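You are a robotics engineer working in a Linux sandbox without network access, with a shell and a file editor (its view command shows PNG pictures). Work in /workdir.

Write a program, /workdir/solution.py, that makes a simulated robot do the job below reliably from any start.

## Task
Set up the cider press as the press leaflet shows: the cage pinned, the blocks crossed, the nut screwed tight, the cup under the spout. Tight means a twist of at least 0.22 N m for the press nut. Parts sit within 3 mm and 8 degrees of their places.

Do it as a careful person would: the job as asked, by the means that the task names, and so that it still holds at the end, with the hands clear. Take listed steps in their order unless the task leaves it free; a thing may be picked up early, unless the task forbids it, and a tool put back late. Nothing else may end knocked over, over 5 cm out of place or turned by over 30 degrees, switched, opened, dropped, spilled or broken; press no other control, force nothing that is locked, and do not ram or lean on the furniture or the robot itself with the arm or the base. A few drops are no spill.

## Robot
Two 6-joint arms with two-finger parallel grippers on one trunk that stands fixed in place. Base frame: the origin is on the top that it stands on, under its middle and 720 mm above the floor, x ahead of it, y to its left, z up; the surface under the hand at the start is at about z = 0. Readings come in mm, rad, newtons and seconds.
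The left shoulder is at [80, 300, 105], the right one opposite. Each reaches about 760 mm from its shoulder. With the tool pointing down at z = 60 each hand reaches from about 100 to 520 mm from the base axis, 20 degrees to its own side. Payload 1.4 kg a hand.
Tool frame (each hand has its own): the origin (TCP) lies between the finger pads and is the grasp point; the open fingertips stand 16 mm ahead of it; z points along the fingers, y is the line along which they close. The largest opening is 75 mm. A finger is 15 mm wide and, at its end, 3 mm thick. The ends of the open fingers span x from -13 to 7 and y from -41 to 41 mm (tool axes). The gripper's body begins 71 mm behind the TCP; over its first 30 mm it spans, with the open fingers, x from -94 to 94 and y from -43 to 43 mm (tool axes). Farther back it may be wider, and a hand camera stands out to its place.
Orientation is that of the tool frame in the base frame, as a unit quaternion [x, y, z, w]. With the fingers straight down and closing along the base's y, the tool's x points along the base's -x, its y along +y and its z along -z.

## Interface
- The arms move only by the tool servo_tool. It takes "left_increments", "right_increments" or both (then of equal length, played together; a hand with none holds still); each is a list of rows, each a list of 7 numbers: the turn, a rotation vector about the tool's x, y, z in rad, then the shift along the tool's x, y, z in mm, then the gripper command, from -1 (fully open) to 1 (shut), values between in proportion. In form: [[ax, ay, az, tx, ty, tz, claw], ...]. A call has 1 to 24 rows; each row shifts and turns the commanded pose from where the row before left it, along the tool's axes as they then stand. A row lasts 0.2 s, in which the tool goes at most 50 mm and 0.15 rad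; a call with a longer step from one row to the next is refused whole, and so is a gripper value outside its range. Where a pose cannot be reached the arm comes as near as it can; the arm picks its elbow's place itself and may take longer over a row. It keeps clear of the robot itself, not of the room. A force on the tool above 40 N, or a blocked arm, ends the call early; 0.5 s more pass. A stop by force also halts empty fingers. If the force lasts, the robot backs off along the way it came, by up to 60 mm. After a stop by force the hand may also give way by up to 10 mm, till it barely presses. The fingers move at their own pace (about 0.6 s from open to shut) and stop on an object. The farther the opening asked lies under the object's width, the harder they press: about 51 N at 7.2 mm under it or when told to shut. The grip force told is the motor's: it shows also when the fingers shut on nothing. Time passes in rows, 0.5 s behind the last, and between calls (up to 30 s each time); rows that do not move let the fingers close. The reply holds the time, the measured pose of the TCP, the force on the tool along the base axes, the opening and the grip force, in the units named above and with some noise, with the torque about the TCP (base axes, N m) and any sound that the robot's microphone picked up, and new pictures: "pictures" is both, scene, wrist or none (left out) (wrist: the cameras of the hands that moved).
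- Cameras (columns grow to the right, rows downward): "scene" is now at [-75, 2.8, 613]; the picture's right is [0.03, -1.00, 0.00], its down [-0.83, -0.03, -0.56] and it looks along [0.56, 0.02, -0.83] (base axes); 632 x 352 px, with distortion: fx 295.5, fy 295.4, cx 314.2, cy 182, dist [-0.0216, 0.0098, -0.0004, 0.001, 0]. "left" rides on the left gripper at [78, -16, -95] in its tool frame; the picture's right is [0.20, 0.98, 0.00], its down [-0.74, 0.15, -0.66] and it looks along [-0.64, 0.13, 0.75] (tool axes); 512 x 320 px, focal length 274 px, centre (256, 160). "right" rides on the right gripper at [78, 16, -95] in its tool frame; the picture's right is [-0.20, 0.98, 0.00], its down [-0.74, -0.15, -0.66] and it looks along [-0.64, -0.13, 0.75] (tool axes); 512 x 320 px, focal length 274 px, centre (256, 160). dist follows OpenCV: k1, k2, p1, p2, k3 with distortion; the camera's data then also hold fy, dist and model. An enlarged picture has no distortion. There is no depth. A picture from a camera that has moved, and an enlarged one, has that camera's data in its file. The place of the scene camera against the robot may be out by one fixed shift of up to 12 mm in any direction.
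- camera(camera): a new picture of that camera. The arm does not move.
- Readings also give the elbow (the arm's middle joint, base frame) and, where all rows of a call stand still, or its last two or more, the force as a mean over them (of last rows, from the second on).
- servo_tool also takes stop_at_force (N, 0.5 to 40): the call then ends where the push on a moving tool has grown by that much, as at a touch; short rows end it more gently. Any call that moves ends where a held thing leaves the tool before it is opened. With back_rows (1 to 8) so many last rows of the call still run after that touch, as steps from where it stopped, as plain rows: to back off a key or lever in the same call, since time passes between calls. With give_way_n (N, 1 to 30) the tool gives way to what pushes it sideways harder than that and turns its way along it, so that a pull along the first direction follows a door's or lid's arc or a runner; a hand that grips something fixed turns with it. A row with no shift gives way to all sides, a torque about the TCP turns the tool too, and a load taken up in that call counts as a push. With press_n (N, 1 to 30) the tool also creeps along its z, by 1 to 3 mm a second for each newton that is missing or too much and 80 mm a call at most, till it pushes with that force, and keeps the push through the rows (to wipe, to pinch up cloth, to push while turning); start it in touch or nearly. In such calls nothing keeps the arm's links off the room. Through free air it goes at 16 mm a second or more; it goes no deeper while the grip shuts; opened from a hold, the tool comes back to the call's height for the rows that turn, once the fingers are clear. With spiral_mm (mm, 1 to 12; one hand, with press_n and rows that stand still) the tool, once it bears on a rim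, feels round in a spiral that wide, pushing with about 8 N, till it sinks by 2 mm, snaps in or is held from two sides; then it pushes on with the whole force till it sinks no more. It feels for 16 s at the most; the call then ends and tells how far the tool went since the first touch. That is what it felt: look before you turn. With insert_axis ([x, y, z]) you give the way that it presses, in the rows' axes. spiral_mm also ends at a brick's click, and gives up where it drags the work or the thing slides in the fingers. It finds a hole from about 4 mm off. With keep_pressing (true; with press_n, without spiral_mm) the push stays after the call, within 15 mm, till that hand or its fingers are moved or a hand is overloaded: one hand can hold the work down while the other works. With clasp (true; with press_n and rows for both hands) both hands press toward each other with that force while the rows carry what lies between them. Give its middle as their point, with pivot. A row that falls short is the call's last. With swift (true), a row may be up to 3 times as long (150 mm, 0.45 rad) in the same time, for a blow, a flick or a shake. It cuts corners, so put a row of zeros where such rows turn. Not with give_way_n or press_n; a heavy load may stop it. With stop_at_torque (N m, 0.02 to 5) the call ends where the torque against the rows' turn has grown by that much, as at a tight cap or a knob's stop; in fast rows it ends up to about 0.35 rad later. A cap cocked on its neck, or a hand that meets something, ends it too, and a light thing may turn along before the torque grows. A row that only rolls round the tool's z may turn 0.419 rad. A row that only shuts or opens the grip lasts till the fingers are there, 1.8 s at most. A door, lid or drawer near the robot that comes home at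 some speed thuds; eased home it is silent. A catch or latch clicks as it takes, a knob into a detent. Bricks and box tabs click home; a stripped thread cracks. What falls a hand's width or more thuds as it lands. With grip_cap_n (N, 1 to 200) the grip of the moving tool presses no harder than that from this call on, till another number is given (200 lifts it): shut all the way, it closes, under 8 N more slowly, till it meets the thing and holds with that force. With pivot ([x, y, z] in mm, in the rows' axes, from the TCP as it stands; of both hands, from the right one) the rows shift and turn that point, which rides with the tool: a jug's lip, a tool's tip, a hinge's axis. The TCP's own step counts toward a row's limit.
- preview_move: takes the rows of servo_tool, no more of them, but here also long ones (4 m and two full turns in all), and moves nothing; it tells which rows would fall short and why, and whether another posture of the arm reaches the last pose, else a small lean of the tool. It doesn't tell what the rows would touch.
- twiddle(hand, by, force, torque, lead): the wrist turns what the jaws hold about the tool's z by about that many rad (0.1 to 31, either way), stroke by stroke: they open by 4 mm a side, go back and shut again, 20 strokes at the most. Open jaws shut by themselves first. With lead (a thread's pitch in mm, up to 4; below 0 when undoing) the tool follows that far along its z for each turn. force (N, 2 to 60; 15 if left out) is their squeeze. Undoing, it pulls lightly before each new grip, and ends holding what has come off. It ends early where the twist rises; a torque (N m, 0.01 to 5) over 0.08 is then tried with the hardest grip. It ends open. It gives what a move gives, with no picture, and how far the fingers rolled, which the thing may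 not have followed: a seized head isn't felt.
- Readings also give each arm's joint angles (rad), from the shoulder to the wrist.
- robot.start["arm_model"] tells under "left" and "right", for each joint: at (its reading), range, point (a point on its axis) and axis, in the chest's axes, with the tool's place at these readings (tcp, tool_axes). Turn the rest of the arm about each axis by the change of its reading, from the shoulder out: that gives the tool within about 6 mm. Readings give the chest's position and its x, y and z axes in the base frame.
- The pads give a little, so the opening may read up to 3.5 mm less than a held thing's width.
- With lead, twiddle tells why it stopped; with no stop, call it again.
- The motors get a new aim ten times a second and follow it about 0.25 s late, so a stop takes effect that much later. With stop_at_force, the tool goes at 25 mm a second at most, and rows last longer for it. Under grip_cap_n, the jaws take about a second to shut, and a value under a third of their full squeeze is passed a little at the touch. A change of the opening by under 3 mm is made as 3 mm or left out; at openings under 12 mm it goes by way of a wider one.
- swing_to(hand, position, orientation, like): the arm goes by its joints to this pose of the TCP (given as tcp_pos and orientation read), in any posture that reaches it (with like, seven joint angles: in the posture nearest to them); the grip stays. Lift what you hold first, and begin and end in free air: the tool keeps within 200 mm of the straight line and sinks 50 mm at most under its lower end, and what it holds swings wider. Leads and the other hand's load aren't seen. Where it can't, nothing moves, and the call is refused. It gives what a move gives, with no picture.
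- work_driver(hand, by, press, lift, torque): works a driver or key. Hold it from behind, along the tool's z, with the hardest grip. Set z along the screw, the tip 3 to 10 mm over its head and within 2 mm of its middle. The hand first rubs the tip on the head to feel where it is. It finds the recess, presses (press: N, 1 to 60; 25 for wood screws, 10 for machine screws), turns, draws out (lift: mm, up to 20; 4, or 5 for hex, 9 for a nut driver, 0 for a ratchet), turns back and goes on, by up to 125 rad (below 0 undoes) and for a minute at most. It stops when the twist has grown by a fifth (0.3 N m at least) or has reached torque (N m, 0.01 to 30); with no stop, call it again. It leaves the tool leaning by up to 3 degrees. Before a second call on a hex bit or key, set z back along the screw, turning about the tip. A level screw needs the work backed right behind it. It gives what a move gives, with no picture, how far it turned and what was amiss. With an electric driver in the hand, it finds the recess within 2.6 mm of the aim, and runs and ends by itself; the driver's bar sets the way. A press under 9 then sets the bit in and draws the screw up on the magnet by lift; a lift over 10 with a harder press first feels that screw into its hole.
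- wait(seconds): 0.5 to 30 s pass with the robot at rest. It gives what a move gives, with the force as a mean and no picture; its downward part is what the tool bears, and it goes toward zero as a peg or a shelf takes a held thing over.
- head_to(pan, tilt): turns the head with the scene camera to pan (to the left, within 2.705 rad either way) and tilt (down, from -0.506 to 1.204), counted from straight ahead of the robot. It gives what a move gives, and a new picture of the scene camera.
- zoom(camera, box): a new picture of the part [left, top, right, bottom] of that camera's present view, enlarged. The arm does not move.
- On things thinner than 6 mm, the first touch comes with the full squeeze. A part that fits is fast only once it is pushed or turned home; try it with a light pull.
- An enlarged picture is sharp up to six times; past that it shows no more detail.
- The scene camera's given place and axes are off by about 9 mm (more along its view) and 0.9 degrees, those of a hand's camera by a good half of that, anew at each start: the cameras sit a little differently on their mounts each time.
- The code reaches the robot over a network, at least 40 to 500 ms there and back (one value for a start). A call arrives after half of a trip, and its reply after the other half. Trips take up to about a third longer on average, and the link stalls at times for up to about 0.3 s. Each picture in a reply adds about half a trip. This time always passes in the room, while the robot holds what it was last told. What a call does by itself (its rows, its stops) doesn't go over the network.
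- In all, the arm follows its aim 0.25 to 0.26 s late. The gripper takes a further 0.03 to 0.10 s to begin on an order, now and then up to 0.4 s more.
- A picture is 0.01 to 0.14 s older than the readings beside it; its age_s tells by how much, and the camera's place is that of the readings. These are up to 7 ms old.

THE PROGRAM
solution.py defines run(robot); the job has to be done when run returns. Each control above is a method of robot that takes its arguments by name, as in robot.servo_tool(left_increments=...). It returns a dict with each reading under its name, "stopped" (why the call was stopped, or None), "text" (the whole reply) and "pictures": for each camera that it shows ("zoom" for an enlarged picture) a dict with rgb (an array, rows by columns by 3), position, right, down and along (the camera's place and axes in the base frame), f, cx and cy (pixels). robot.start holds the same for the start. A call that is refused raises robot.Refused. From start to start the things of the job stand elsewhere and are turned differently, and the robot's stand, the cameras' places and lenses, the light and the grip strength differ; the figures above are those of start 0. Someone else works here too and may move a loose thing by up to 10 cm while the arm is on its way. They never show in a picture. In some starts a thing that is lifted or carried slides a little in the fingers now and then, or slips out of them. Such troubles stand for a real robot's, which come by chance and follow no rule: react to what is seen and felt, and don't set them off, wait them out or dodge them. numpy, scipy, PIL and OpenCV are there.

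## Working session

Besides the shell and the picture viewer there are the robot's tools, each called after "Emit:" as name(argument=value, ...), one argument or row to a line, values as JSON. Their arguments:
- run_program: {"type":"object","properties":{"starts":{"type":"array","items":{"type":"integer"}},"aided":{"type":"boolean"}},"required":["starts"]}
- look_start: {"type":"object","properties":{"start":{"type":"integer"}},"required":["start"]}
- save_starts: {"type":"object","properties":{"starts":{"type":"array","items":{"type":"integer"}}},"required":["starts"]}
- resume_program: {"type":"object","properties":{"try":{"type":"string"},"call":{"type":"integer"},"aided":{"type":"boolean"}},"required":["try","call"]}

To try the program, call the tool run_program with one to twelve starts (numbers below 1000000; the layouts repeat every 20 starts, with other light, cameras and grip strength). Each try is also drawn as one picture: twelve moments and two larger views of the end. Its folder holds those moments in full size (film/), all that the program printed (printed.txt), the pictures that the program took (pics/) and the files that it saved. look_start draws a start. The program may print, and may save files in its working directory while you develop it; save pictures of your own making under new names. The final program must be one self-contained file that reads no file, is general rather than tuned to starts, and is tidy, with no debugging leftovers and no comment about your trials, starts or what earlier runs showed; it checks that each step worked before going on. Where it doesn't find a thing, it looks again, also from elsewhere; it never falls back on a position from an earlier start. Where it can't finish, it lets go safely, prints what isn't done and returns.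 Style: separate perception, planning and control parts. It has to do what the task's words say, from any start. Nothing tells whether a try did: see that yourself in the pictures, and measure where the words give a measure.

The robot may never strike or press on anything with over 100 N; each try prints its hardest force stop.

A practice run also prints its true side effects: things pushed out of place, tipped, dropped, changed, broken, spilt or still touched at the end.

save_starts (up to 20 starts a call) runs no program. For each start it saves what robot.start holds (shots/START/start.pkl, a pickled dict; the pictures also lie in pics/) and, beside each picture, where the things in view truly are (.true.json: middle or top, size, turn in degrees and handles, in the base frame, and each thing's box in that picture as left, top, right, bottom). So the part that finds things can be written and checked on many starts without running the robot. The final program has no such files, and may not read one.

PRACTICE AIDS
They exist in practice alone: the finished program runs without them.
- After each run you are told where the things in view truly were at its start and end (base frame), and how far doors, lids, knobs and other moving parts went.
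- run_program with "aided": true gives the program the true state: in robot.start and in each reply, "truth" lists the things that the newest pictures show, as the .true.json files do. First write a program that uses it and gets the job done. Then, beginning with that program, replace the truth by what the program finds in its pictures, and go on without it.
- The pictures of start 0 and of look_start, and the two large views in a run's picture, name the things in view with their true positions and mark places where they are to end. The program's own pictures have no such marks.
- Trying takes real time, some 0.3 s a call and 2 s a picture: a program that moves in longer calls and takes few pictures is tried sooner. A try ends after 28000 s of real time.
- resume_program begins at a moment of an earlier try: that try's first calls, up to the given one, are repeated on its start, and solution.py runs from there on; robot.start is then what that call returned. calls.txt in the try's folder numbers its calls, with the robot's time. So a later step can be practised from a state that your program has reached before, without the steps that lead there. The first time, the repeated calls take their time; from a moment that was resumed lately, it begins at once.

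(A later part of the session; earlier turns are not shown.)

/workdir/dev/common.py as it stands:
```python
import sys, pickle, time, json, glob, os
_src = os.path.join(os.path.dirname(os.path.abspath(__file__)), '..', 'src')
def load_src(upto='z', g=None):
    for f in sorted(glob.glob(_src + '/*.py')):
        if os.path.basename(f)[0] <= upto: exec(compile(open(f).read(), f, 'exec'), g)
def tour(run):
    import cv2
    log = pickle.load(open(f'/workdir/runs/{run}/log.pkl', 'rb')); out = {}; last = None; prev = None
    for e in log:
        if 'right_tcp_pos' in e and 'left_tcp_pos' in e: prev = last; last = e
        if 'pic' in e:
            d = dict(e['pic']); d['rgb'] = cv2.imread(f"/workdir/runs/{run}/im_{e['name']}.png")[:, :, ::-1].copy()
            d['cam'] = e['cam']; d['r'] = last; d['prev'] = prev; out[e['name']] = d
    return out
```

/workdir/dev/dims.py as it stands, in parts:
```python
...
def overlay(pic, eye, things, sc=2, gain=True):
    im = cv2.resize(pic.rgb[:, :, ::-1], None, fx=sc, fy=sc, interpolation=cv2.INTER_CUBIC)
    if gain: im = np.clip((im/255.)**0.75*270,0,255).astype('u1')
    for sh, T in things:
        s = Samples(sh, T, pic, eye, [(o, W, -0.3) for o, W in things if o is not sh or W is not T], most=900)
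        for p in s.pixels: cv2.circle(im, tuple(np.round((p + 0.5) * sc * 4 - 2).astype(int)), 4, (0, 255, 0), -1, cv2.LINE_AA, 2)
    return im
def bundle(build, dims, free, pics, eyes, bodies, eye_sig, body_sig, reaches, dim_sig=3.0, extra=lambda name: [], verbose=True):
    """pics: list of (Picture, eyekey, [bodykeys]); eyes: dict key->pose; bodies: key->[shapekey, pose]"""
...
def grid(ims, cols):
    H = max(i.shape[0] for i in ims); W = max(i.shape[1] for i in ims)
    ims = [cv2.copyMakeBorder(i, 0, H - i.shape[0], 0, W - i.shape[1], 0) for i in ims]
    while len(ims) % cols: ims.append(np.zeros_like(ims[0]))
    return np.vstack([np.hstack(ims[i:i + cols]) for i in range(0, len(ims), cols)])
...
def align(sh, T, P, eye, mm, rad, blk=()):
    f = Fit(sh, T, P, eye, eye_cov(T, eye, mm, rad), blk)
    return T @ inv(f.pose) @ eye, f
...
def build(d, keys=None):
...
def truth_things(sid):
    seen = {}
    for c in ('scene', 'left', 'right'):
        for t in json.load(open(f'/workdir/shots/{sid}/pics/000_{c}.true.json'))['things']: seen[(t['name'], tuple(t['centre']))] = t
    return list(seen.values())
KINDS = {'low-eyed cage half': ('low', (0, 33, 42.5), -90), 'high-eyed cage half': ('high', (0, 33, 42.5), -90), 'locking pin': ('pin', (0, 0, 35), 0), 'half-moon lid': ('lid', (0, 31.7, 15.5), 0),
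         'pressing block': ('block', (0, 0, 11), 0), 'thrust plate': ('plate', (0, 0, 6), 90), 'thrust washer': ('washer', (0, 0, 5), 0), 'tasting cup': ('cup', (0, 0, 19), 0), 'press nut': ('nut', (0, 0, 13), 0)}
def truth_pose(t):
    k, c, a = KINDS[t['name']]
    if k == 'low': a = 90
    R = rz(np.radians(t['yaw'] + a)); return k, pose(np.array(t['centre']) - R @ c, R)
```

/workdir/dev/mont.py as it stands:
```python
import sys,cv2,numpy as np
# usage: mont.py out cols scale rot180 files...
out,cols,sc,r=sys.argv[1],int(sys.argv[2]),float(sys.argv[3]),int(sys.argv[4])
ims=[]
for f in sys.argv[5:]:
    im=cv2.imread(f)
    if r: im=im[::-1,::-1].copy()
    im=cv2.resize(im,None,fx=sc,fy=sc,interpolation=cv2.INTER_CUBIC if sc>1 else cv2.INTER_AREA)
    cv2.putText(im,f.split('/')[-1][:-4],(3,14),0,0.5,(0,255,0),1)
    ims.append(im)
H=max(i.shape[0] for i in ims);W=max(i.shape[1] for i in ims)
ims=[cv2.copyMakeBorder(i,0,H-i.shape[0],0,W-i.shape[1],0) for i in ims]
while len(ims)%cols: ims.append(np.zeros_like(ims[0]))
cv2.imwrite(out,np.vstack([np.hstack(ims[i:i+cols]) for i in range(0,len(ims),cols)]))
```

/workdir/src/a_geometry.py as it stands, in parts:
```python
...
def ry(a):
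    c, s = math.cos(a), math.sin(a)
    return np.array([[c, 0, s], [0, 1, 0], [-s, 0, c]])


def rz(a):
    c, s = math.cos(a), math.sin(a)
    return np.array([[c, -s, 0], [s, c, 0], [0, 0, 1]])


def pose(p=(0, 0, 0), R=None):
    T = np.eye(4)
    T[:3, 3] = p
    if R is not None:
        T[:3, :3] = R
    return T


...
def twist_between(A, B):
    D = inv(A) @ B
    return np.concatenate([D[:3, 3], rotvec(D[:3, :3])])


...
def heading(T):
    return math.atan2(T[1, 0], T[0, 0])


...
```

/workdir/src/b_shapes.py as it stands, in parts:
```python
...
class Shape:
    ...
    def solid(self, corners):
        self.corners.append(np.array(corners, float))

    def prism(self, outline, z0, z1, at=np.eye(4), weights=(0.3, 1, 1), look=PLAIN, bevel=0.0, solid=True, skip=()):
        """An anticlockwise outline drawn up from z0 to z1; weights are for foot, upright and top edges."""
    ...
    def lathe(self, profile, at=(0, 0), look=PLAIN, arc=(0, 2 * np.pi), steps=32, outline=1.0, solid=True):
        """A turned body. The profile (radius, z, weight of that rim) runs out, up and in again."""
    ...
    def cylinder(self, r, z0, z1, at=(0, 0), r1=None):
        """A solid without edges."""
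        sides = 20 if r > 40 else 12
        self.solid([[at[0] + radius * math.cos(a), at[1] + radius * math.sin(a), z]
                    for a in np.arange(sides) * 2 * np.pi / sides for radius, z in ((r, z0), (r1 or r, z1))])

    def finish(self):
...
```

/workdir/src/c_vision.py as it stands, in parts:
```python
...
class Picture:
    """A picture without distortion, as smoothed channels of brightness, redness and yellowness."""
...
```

View /workdir/tmp/m.png

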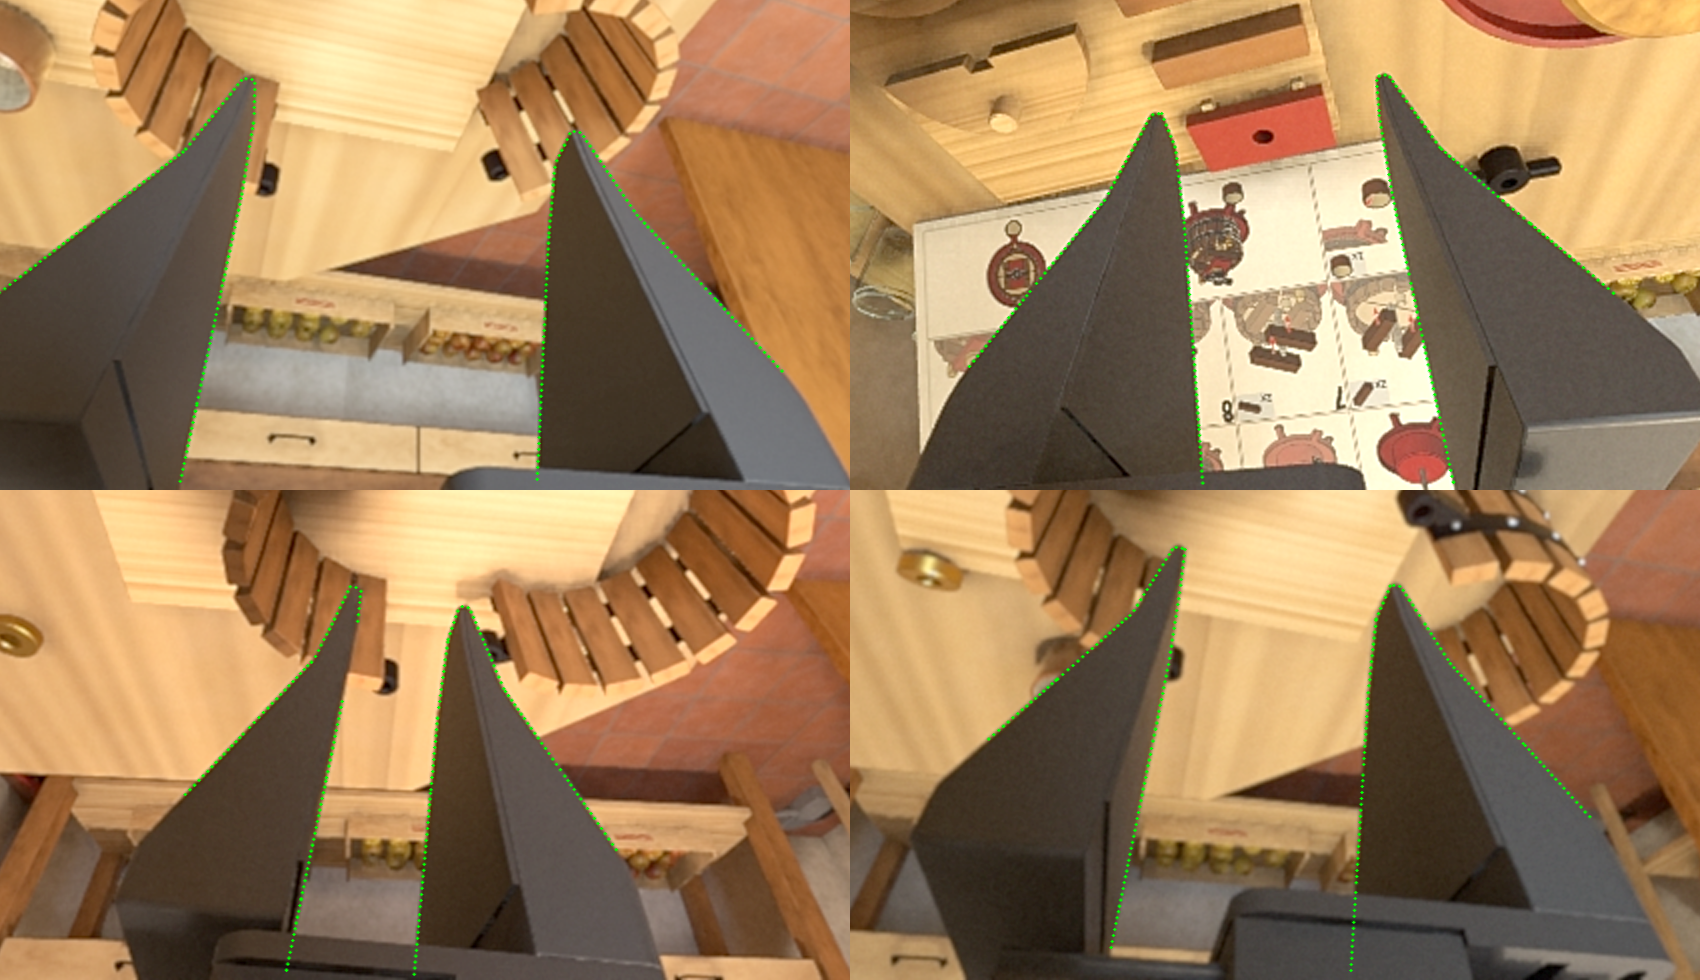

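```bash
cd /workdir
python dev/mont.py tmp/m.png 3 1 0 runs/007_start7/im_m{0,1,2,3,4,5}.png runs/007_start12/im_m{0,1,2}.png; python - <<'EOF'
import json
for s in (7,12):
  for c in ('scene','right'):
    for t in json.load(open(f'/workdir/shots/{s}/pics/000_{c}.true.json'))['things']:
        if 'leaf' in t['name'] or 'cup' in t['name']: print(s,t)
EOF
```

```text
7 {'name': 'tasting cup', 'centre': [451.0, 7.0, 19.0], 'size': [56.0, 53.0, 38.0], 'yaw': -98.0, 'tilt': 0, 'foot_top_z': [0.0, 38.0], 'box': [319, 130, 338, 151]}
7 {'name': 'tasting cup', 'centre': [451.0, 7.0, 19.0], 'size': [56.0, 53.0, 38.0], 'yaw': -98.0, 'tilt': 0, 'foot_top_z': [0.0, 38.0]}
12 {'name': 'tasting cup', 'centre': [181.0, 159.0, 19.0], 'size': [56.0, 53.0, 38.0], 'yaw': 125.0, 'tilt': 0, 'foot_top_z': [0.0, 38.0], 'box': [249, 234, 272, 259]}
12 {'name': 'tasting cup', 'centre': [181.0, 159.0, 19.0], 'size': [56.0, 53.0, 38.0], 'yaw': 125.0, 'tilt': 0, 'foot_top_z': [0.0, 38.0]}
```

View /workdir/tmp/m.png

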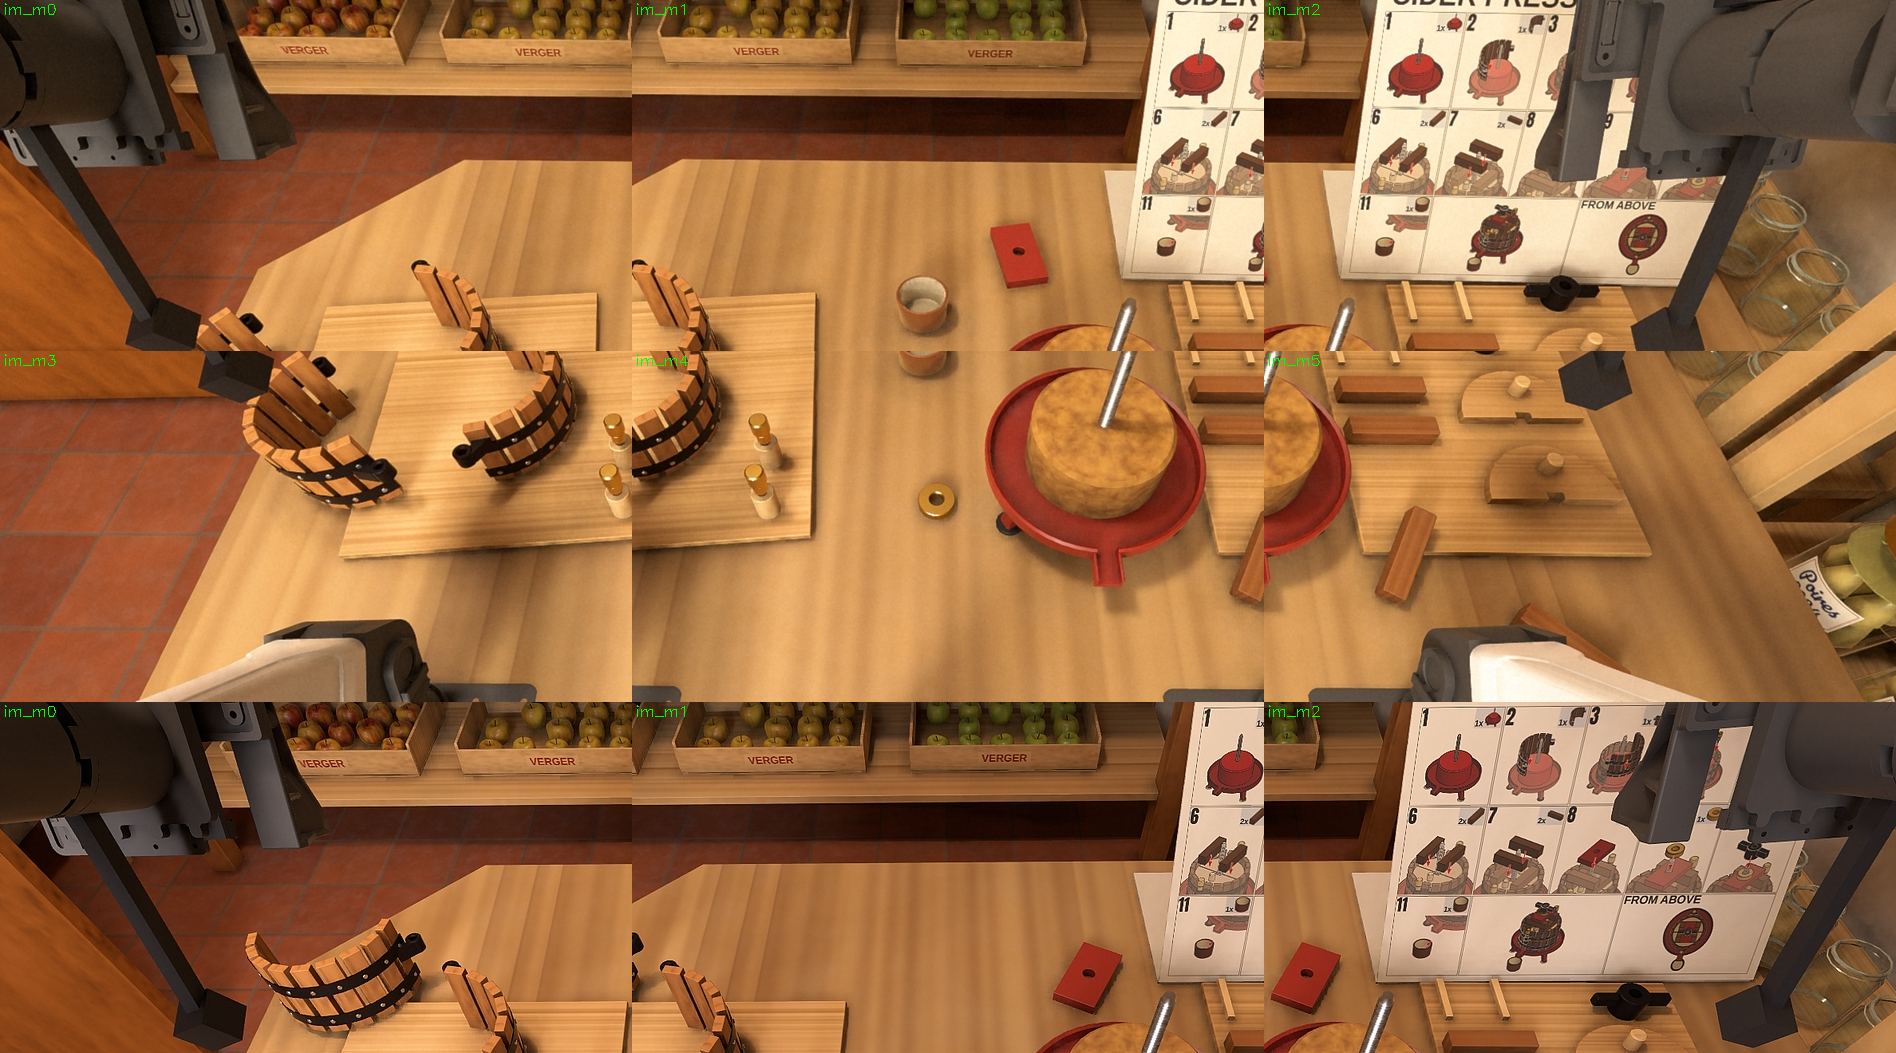

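```bash
cd /workdir; cat > dev/cal2.py <<'EOF'
from dims import *
d0=pickle.load(open('/workdir/tmp/set.pkl','rb'))[0]
base=build(d0)
D=dict(u_rf=24.5,u_rb=26.8,u_zc=3,u_r=27.8,u_ri=25.3,u_h=38, k_y=35,k_r=7.5,k_zc=29.5,k_rt=6.3,k_z=31,
  cb_x=125,cb_y=150,cb_h=10,h_x0=-95,h_x1=-40,h_y=-110,h_r=11.06,h_z=43.5,
  bb_x=140,bb_y=135,bb_h=10,r_x0=80,r_x1=138,r_y0=53,r_y1=117,r_w=4,
  l_x0=-96,l_x1=0,l_h=265,l_w=210,l_xb=96,l_z0=2)
def mk(d):
    o=dict(base)
    s=Shape(); s.lathe([(0,0.2,0),(d['u_rf'],0.2,0.4),(d['u_rb'],d['u_zc'],0.6),(d['u_r'],d['u_h'],1),(d['u_ri'],d['u_h'],1),(d['u_ri']-1,4,0)],steps=24); o['cup']=s.finish()
    s=Shape(); e=d0; a0=math.asin(e['d_y']/e['d_r'])
    arc=[(e['d_r']*math.cos(a),e['d_r']*math.sin(a)) for a in np.linspace(a0,np.pi-a0,21)]
    s.prism(arc+[(-e['d_nw'],e['d_y']),(-e['d_nw'],e['d_nd']),(e['d_nw'],e['d_nd']),(e['d_nw'],e['d_y'])],0,e['d_t'],weights=(0.5,1,1),solid=False)
    for P in (arc[:10]+[(e['d_nw'],e['d_y'])],arc[11:]+[(-e['d_nw'],e['d_y'])],arc[9:12]+[(-e['d_nw'],e['d_nd']),(e['d_nw'],e['d_nd'])]): s.solid([[x,y,z] for x,y in P for z in (0,e['d_t'])])
    s.lathe([(20,11.1,0),(d['k_r'],11.1,0.7),(d['k_r'],d['k_zc'],1),(d['k_rt'],d['k_z'],0.6),(0,d['k_z'],0)],at=(0,d['k_y']),steps=20,solid=False); s.cylinder(d['k_r'],11,29,(0,d['k_y'])); o['lid']=s.finish()
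    s=Shape(); s.box(-d['cb_x'],d['cb_x'],-d['cb_y'],d['cb_y'],0,d['cb_h'],weights=(0.5,0,1))
    for x in (d['h_x0'],d['h_x1']): s.lathe([(20,10,0),(d['h_r'],10,0.5),(d['h_r'],d['h_z'],1),(5,d['h_z']+1,0)],at=(x,d['h_y']),steps=16,solid=False); s.cylinder(d['h_r'],10,d['h_z'],(x,d['h_y']))
    o['cb']=s.finish()
    s=Shape(); s.box(-d['bb_x'],d['bb_x'],-d['bb_y'],d['bb_y'],0,d['bb_h'],weights=(0.5,0,1))
    for y in (d['r_y0'],d['r_y1']): s.box(d['r_x0'],d['r_x1'],y-d['r_w'],y+d['r_w'],10,17,weights=(0.5,0,1))
    o['bb']=s.finish()
    s=Shape(); L=math.hypot(d['l_x1']-d['l_x0'],d['l_h']-d['l_z0']); a=math.atan2(d['l_x1']-d['l_x0'],d['l_h']-d['l_z0'])
    s.box(0,1.5,-d['l_w'],d['l_w'],0,L,at=pose([d['l_x0'],0,d['l_z0']],ry(a)),weights=(1,1,1))
    s.box(d['l_x0']+2,d['l_xb'],-d['l_w'],d['l_w'],0,1.5,weights=(0,0,1)); o['leaf']=s.finish()
    s=Shape(); s.lathe([(0,e['p_zh'],0),(e['p_rh'],e['p_zh'],1),(e['p_rh'],e['p_zt'],1),(e['p_rt'],70,1),(0,70,0)],steps=20); s.lathe([(0,e['p_zc'],0),(e['p_rc'],e['p_zc'],1),(e['p_rc'],e['p_zh'],0),(0,e['p_zh'],0)],steps=20); o['pin']=s.finish()
    return o
PRESS={0:(242,-105),6:(292,-105),11:(292,-105)}
if __name__=='__main__':
  sh=mk(D); pics=[];eyes={};bodies={}; ims=[]
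  for sid in (0,1,4,6,7,8,9,10,11,12,13,14):
    t=tour(f'007_start{sid}'); P=[Picture(t['m%d'%i],'scene') for i in range(6)]
    B={(sid,'press'):['press',pose([*PRESS.get(sid,(292,-155)),0])]}
    for i,tt in enumerate(truth_things(sid)):
        if tt['name'] in KINDS and tt['tilt']<1:
            k,T=truth_pose(tt)
            if k in('cup','lid','pin','high','nut','plate','block'): B[(sid,k,i)]=[k,T]
        elif tt['name']=='cage board': B[(sid,'cb')]=['cb',pose([*tt['centre'][:2],0],rz(np.radians(tt['yaw']+90)))]
        elif tt['name']=='block board': B[(sid,'bb')]=['bb',pose([*tt['centre'][:2],0],rz(np.radians(tt['yaw']+90)))]
    c=B[(sid,'press')][1][:3,3]; B[(sid,'leaf')]=['leaf',pose(c+[303,-285,0])]
    e,f=align(sh['press'],B[(sid,'press')][1],P[4],P[4].told,8,0.015); eyes[sid]=e
    print(sid,'%.2f'%f.match,twist_between(P[4].told,e)*[1,1,1,57.3,57.3,57.3])
    bodies.update(B); pics+=[(p,sid,list(B)) for p in P]
  def bs(k): return {'leaf':[10,10,.01,1e-5,1e-5,0.02],'press':[.3,.3,.01,1e-5,1e-5,0.004]}.get(k[1],[.5,.5,.2,1e-3,1e-3,0.008])
  noleaf=[(p,s,[b for b in B if b[1] not in('leaf','bb','cb','cup','lid')]) for p,s,B in pics]
  bundle(lambda d:sh,D,[],noleaf,eyes,bodies,lambda k:[8]*3+[0.02]*3,bs,[10,6,3],verbose=False)
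  pickle.dump((D,eyes,bodies),open('/workdir/tmp/cal2.pkl','wb'))
  for sid in (7,0):
    for i in (1,2,4):
        p,s,B=[x for x in pics if x[1]==sid][i]; ims.append(overlay(p,eyes[s],[(sh[bodies[b][0]],bodies[b][1]) for b in B],sc=1))
  cv2.imwrite('/workdir/tmp/m.png',grid(ims,3))
EOF
cd dev; time python cal2.py
```

```text
0 0.73 [ 9.29  3.9   4.31 -0.48 -1.15  0.52]
1 0.74 [10.33 -2.1  10.55  0.51  0.12  0.56]
4 0.74 [ 5.24 13.97  3.22 -0.45 -0.6   0.68]
6 0.72 [-6.46  0.33  6.59  0.64 -0.13 -0.09]
7 0.71 [11.96 -9.67  8.45  0.43  0.3  -0.41]
8 0.74 [ 9.11  8.05 13.03 -0.65 -0.51 -0.39]
9 0.73 [ 8.27 10.48 13.45  0.05 -0.93  0.37]
10 0.74 [-1.47  6.88  1.4   0.61  0.05  0.8 ]
11 0.72 [-11.68   0.1   11.18   0.02  -0.02  -0.47]
12 0.73 [-5.53 -2.68 18.21  0.73 -0.7   0.22]
13 0.74 [15.87  7.1  13.7  -0.1   0.26 -0.21]
14 0.71 [-4.92 11.08  1.1   0.36 -0.46 -0.96]
real	0m46.966s
user	1m25.408s
sys	0m1.241s
```

View /workdir/tmp/m.png

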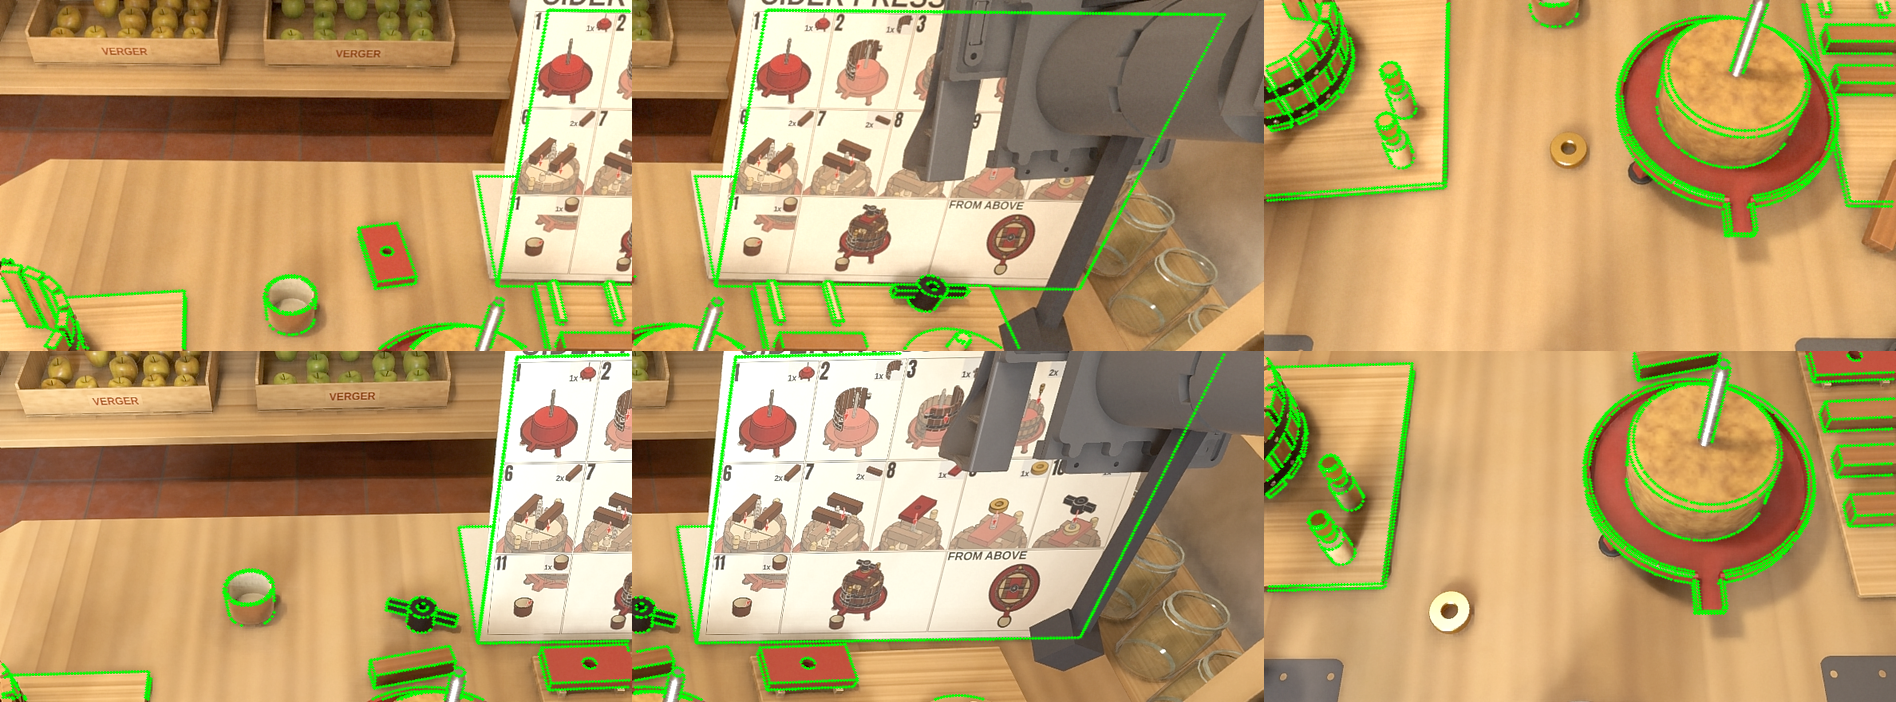

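```bash
cd /workdir; cat > dev/cal3.py <<'EOF'
from cal2 import *
_,eyes,bodies=pickle.load(open('/workdir/tmp/cal2.pkl','rb'))
D['l_x1']=-30; sh=mk(D); pics=[]; lp=[]
for sid in eyes:
    t=tour(f'007_start{sid}'); B=[b for b in bodies if b[0]==sid]
    pics+=[(Picture(t['m%d'%i],'scene'),sid,B) for i in range(6)]
    P=Picture(t['s'],'scene'); T=bodies[(sid,'leaf')][1]
    f=Fit(sh['leaf'],T,P,eyes[sid],np.diag([15,15,.1,1e-4,1e-4,0.04])**2); bodies[(sid,'leaf')][1]=f.pose; print(sid,'%.2f'%f.match,f.pose[:2,3],'%.1f'%np.degrees(heading(f.pose)))
    lp+=[(P,sid,[(sid,'leaf')]),(pics[-4][0],sid,[(sid,'leaf')])]
bundle(mk,D,['l_x1','l_xb','l_z0'],lp,eyes,bodies,lambda k:[1e-3]*3+[1e-6]*3,lambda k:[6,6,.01,1e-5,1e-5,0.02] if k[1]=='leaf' else [1e-5]*6,[14,10,6,4,3],dim_sig=20,verbose=False); print({k:D[k] for k in D if k[0]=='l'})
def bs(k): return {'leaf':[3,3,.01,1e-5,1e-5,0.02],'press':[.3,.3,.01,1e-5,1e-5,0.004]}.get(k[1],[.7,.7,.1,1e-3,1e-3,0.008])
free=[k for k in D if k[0]!='l' and k not in('k_z','u_h','cb_h','bb_h')]
bundle(mk,D,free,pics,eyes,bodies,lambda k:[3]*3+[0.005]*3,bs,[4,2.5,1.5],verbose=False); print({k:round(float(D[k]),2) for k in free})
pickle.dump((D,eyes,bodies),open('/workdir/tmp/cal3.pkl','wb')); sh=mk(D); ims=[]
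for sid in (4,13):
    p,s,B=[x for x in lp if x[1]==sid][0]; ims.append(overlay(p,eyes[s],[(sh[bodies[b][0]],bodies[b][1]) for b in B],sc=1))
    for i in (1,5):
        p,s,B=[x for x in pics if x[1]==sid][i]; ims.append(overlay(p,eyes[s],[(sh[bodies[b][0]],bodies[b][1]) for b in B],sc=1))
cv2.imwrite('/workdir/tmp/m.png',grid(ims,3))
EOF
cd dev; time python cal3.py
```

```text
0 0.38 [ 544.44 -389.87] -1.1
1 0.39 [ 595.45 -446.94] -0.7
4 0.38 [ 605.91 -402.97] 0.2
6 0.36 [ 596.59 -376.6 ] -0.2
7 0.33 [ 601.98 -431.67] -1.4
8 0.39 [ 601.65 -407.59] 0.2
9 0.44 [ 606.22 -438.69] -4.8
10 0.38 [ 598.85 -435.84] -0.0
11 0.36 [ 610.01 -385.83] -0.8
12 0.38 [ 596.01 -437.55] -0.4
13 0.39 [ 580.15 -421.54] 0.0
14 0.35 [ 595.69 -423.65] -0.1
{'l_x0': -96, 'l_x1': np.float64(-27.0345924734551), 'l_h': 265, 'l_w': 210, 'l_xb': np.float64(97.74082635767353), 'l_z0': np.float64(3.580564708195736)}
{'u_rf': 24.5, 'u_rb': 23.72, 'u_zc': 3.42, 'u_r': 27.89, 'u_ri': 25.15, 'k_y': 34.01, 'k_r': 7.45, 'k_zc': 28.61, 'k_rt': 6.34, 'cb_x': 124.07, 'cb_y': 149.46, 'h_x0': -94.39, 'h_x1': -39.49, 'h_y': -109.5, 'h_r': 10.89, 'h_z': 43.04, 'bb_x': 139.47, 'bb_y': 134.33, 'r_x0': 82.98, 'r_x1': 138.44, 'r_y0': 54.49, 'r_y1': 114.54, 'r_w': 3.77}
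real	1m41.176s
user	3m5.850s
sys	0m1.594s
```

View /workdir/tmp/m.png

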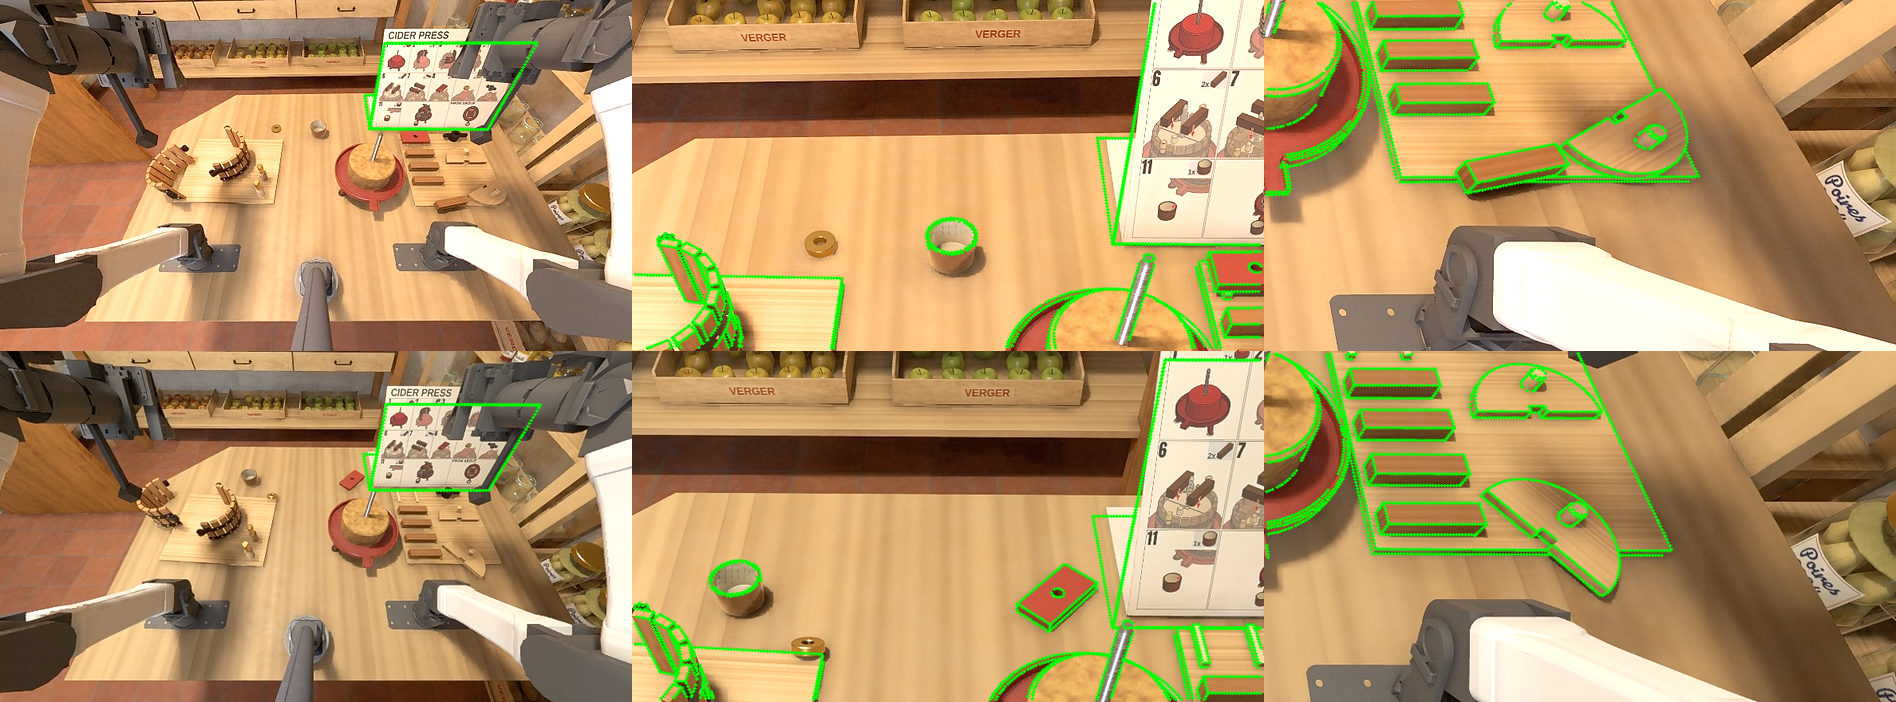

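```bash
cd /workdir; cat > dev/cal4.py <<'EOF'
from cal2 import *
D,eyes,bodies=pickle.load(open('/workdir/tmp/cal3.pkl','rb'))
D['l_x1']=-35; D['l_h']=300; sh=mk(D); lp=[]
for sid in (4,6,8,11,12,13,7):
    t=tour(f'007_start{sid}')
    P=Picture(t['s'],'scene'); T=bodies[(sid,'leaf')][1]
    lp+=[(P,sid,[(sid,'leaf')]),(Picture(t['m2'],'scene'),sid,[(sid,'leaf')]),(Picture(t['m1'],'scene'),sid,[(sid,'leaf')])]
bundle(mk,D,['l_x1','l_xb','l_h','l_w'],lp,eyes,bodies,lambda k:[1e-3]*3+[1e-6]*3,lambda k:[10,10,.01,1e-5,1e-5,0.03] if k[1]=='leaf' else [1e-5]*6,[24,18,14,10,6,4,3],dim_sig=20,verbose=False); print({k:D[k] for k in D if k[0]=='l'})
sh=mk(D); ims=[]
for i in (0,3,6,9,12,15,10,13,19):
    p,s,B=lp[i]; ims.append(overlay(p,eyes[s],[(sh[bodies[b][0]],bodies[b][1]) for b in B],sc=1))
cv2.imwrite('/workdir/tmp/m.png',grid(ims,3))
EOF
cd dev; time python cal4.py
```

```text
{'l_x0': -96, 'l_x1': np.float64(1.4071164514715655), 'l_h': np.float64(282.7591928791041), 'l_w': np.float64(211.96578630126524), 'l_xb': np.float64(97.6356348586412), 'l_z0': np.float64(3.580564708195736)}
real	0m21.995s
user	0m39.444s
sys	0m0.599s
```

View /workdir/tmp/m.png

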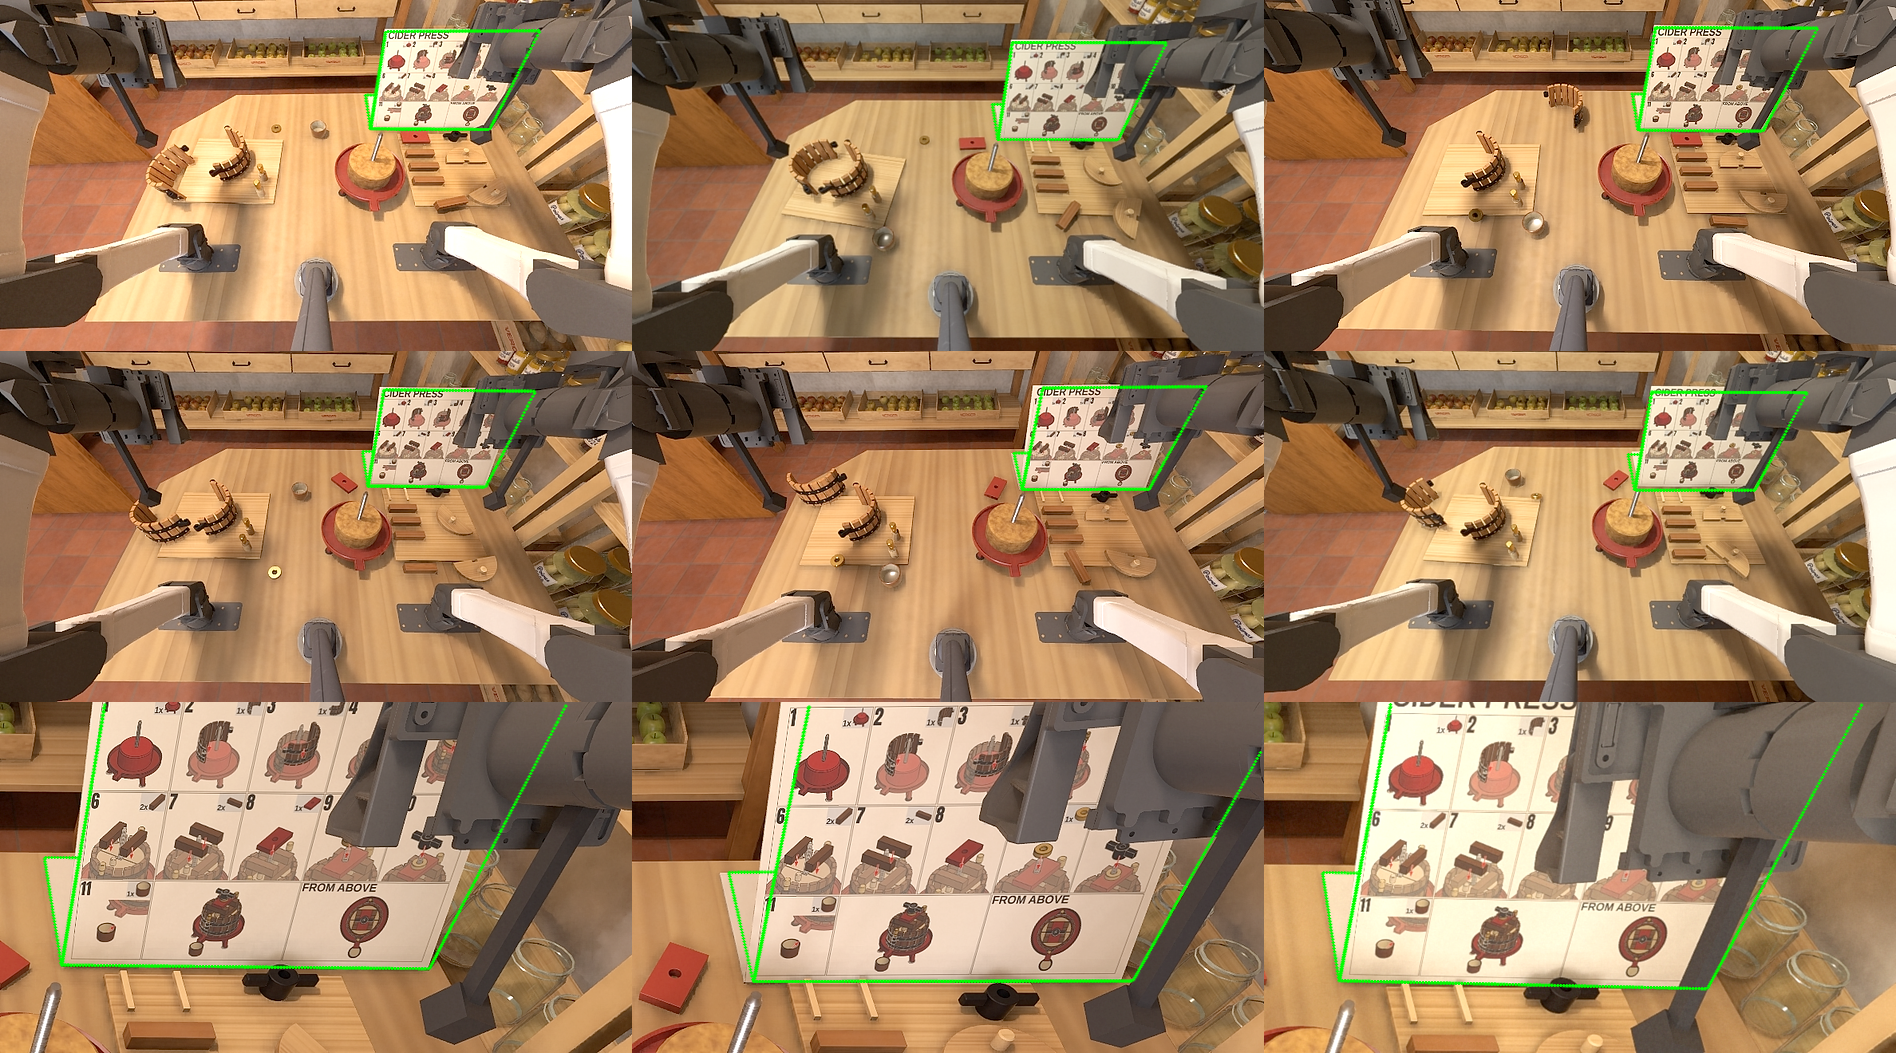

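```bash
cd /workdir/dev; sed -i "s/D\['l_x1'\]=-35; D\['l_h'\]=300/D['l_x1']=60; D['l_h']=265/" cal4.py; python cal4.py
```

```text
{'l_x0': -96, 'l_x1': np.float64(56.20834599830831), 'l_h': np.float64(265.13101994999056), 'l_w': np.float64(211.11535878821599), 'l_xb': np.float64(97.64585560106207), 'l_z0': np.float64(3.580564708195736)}
```

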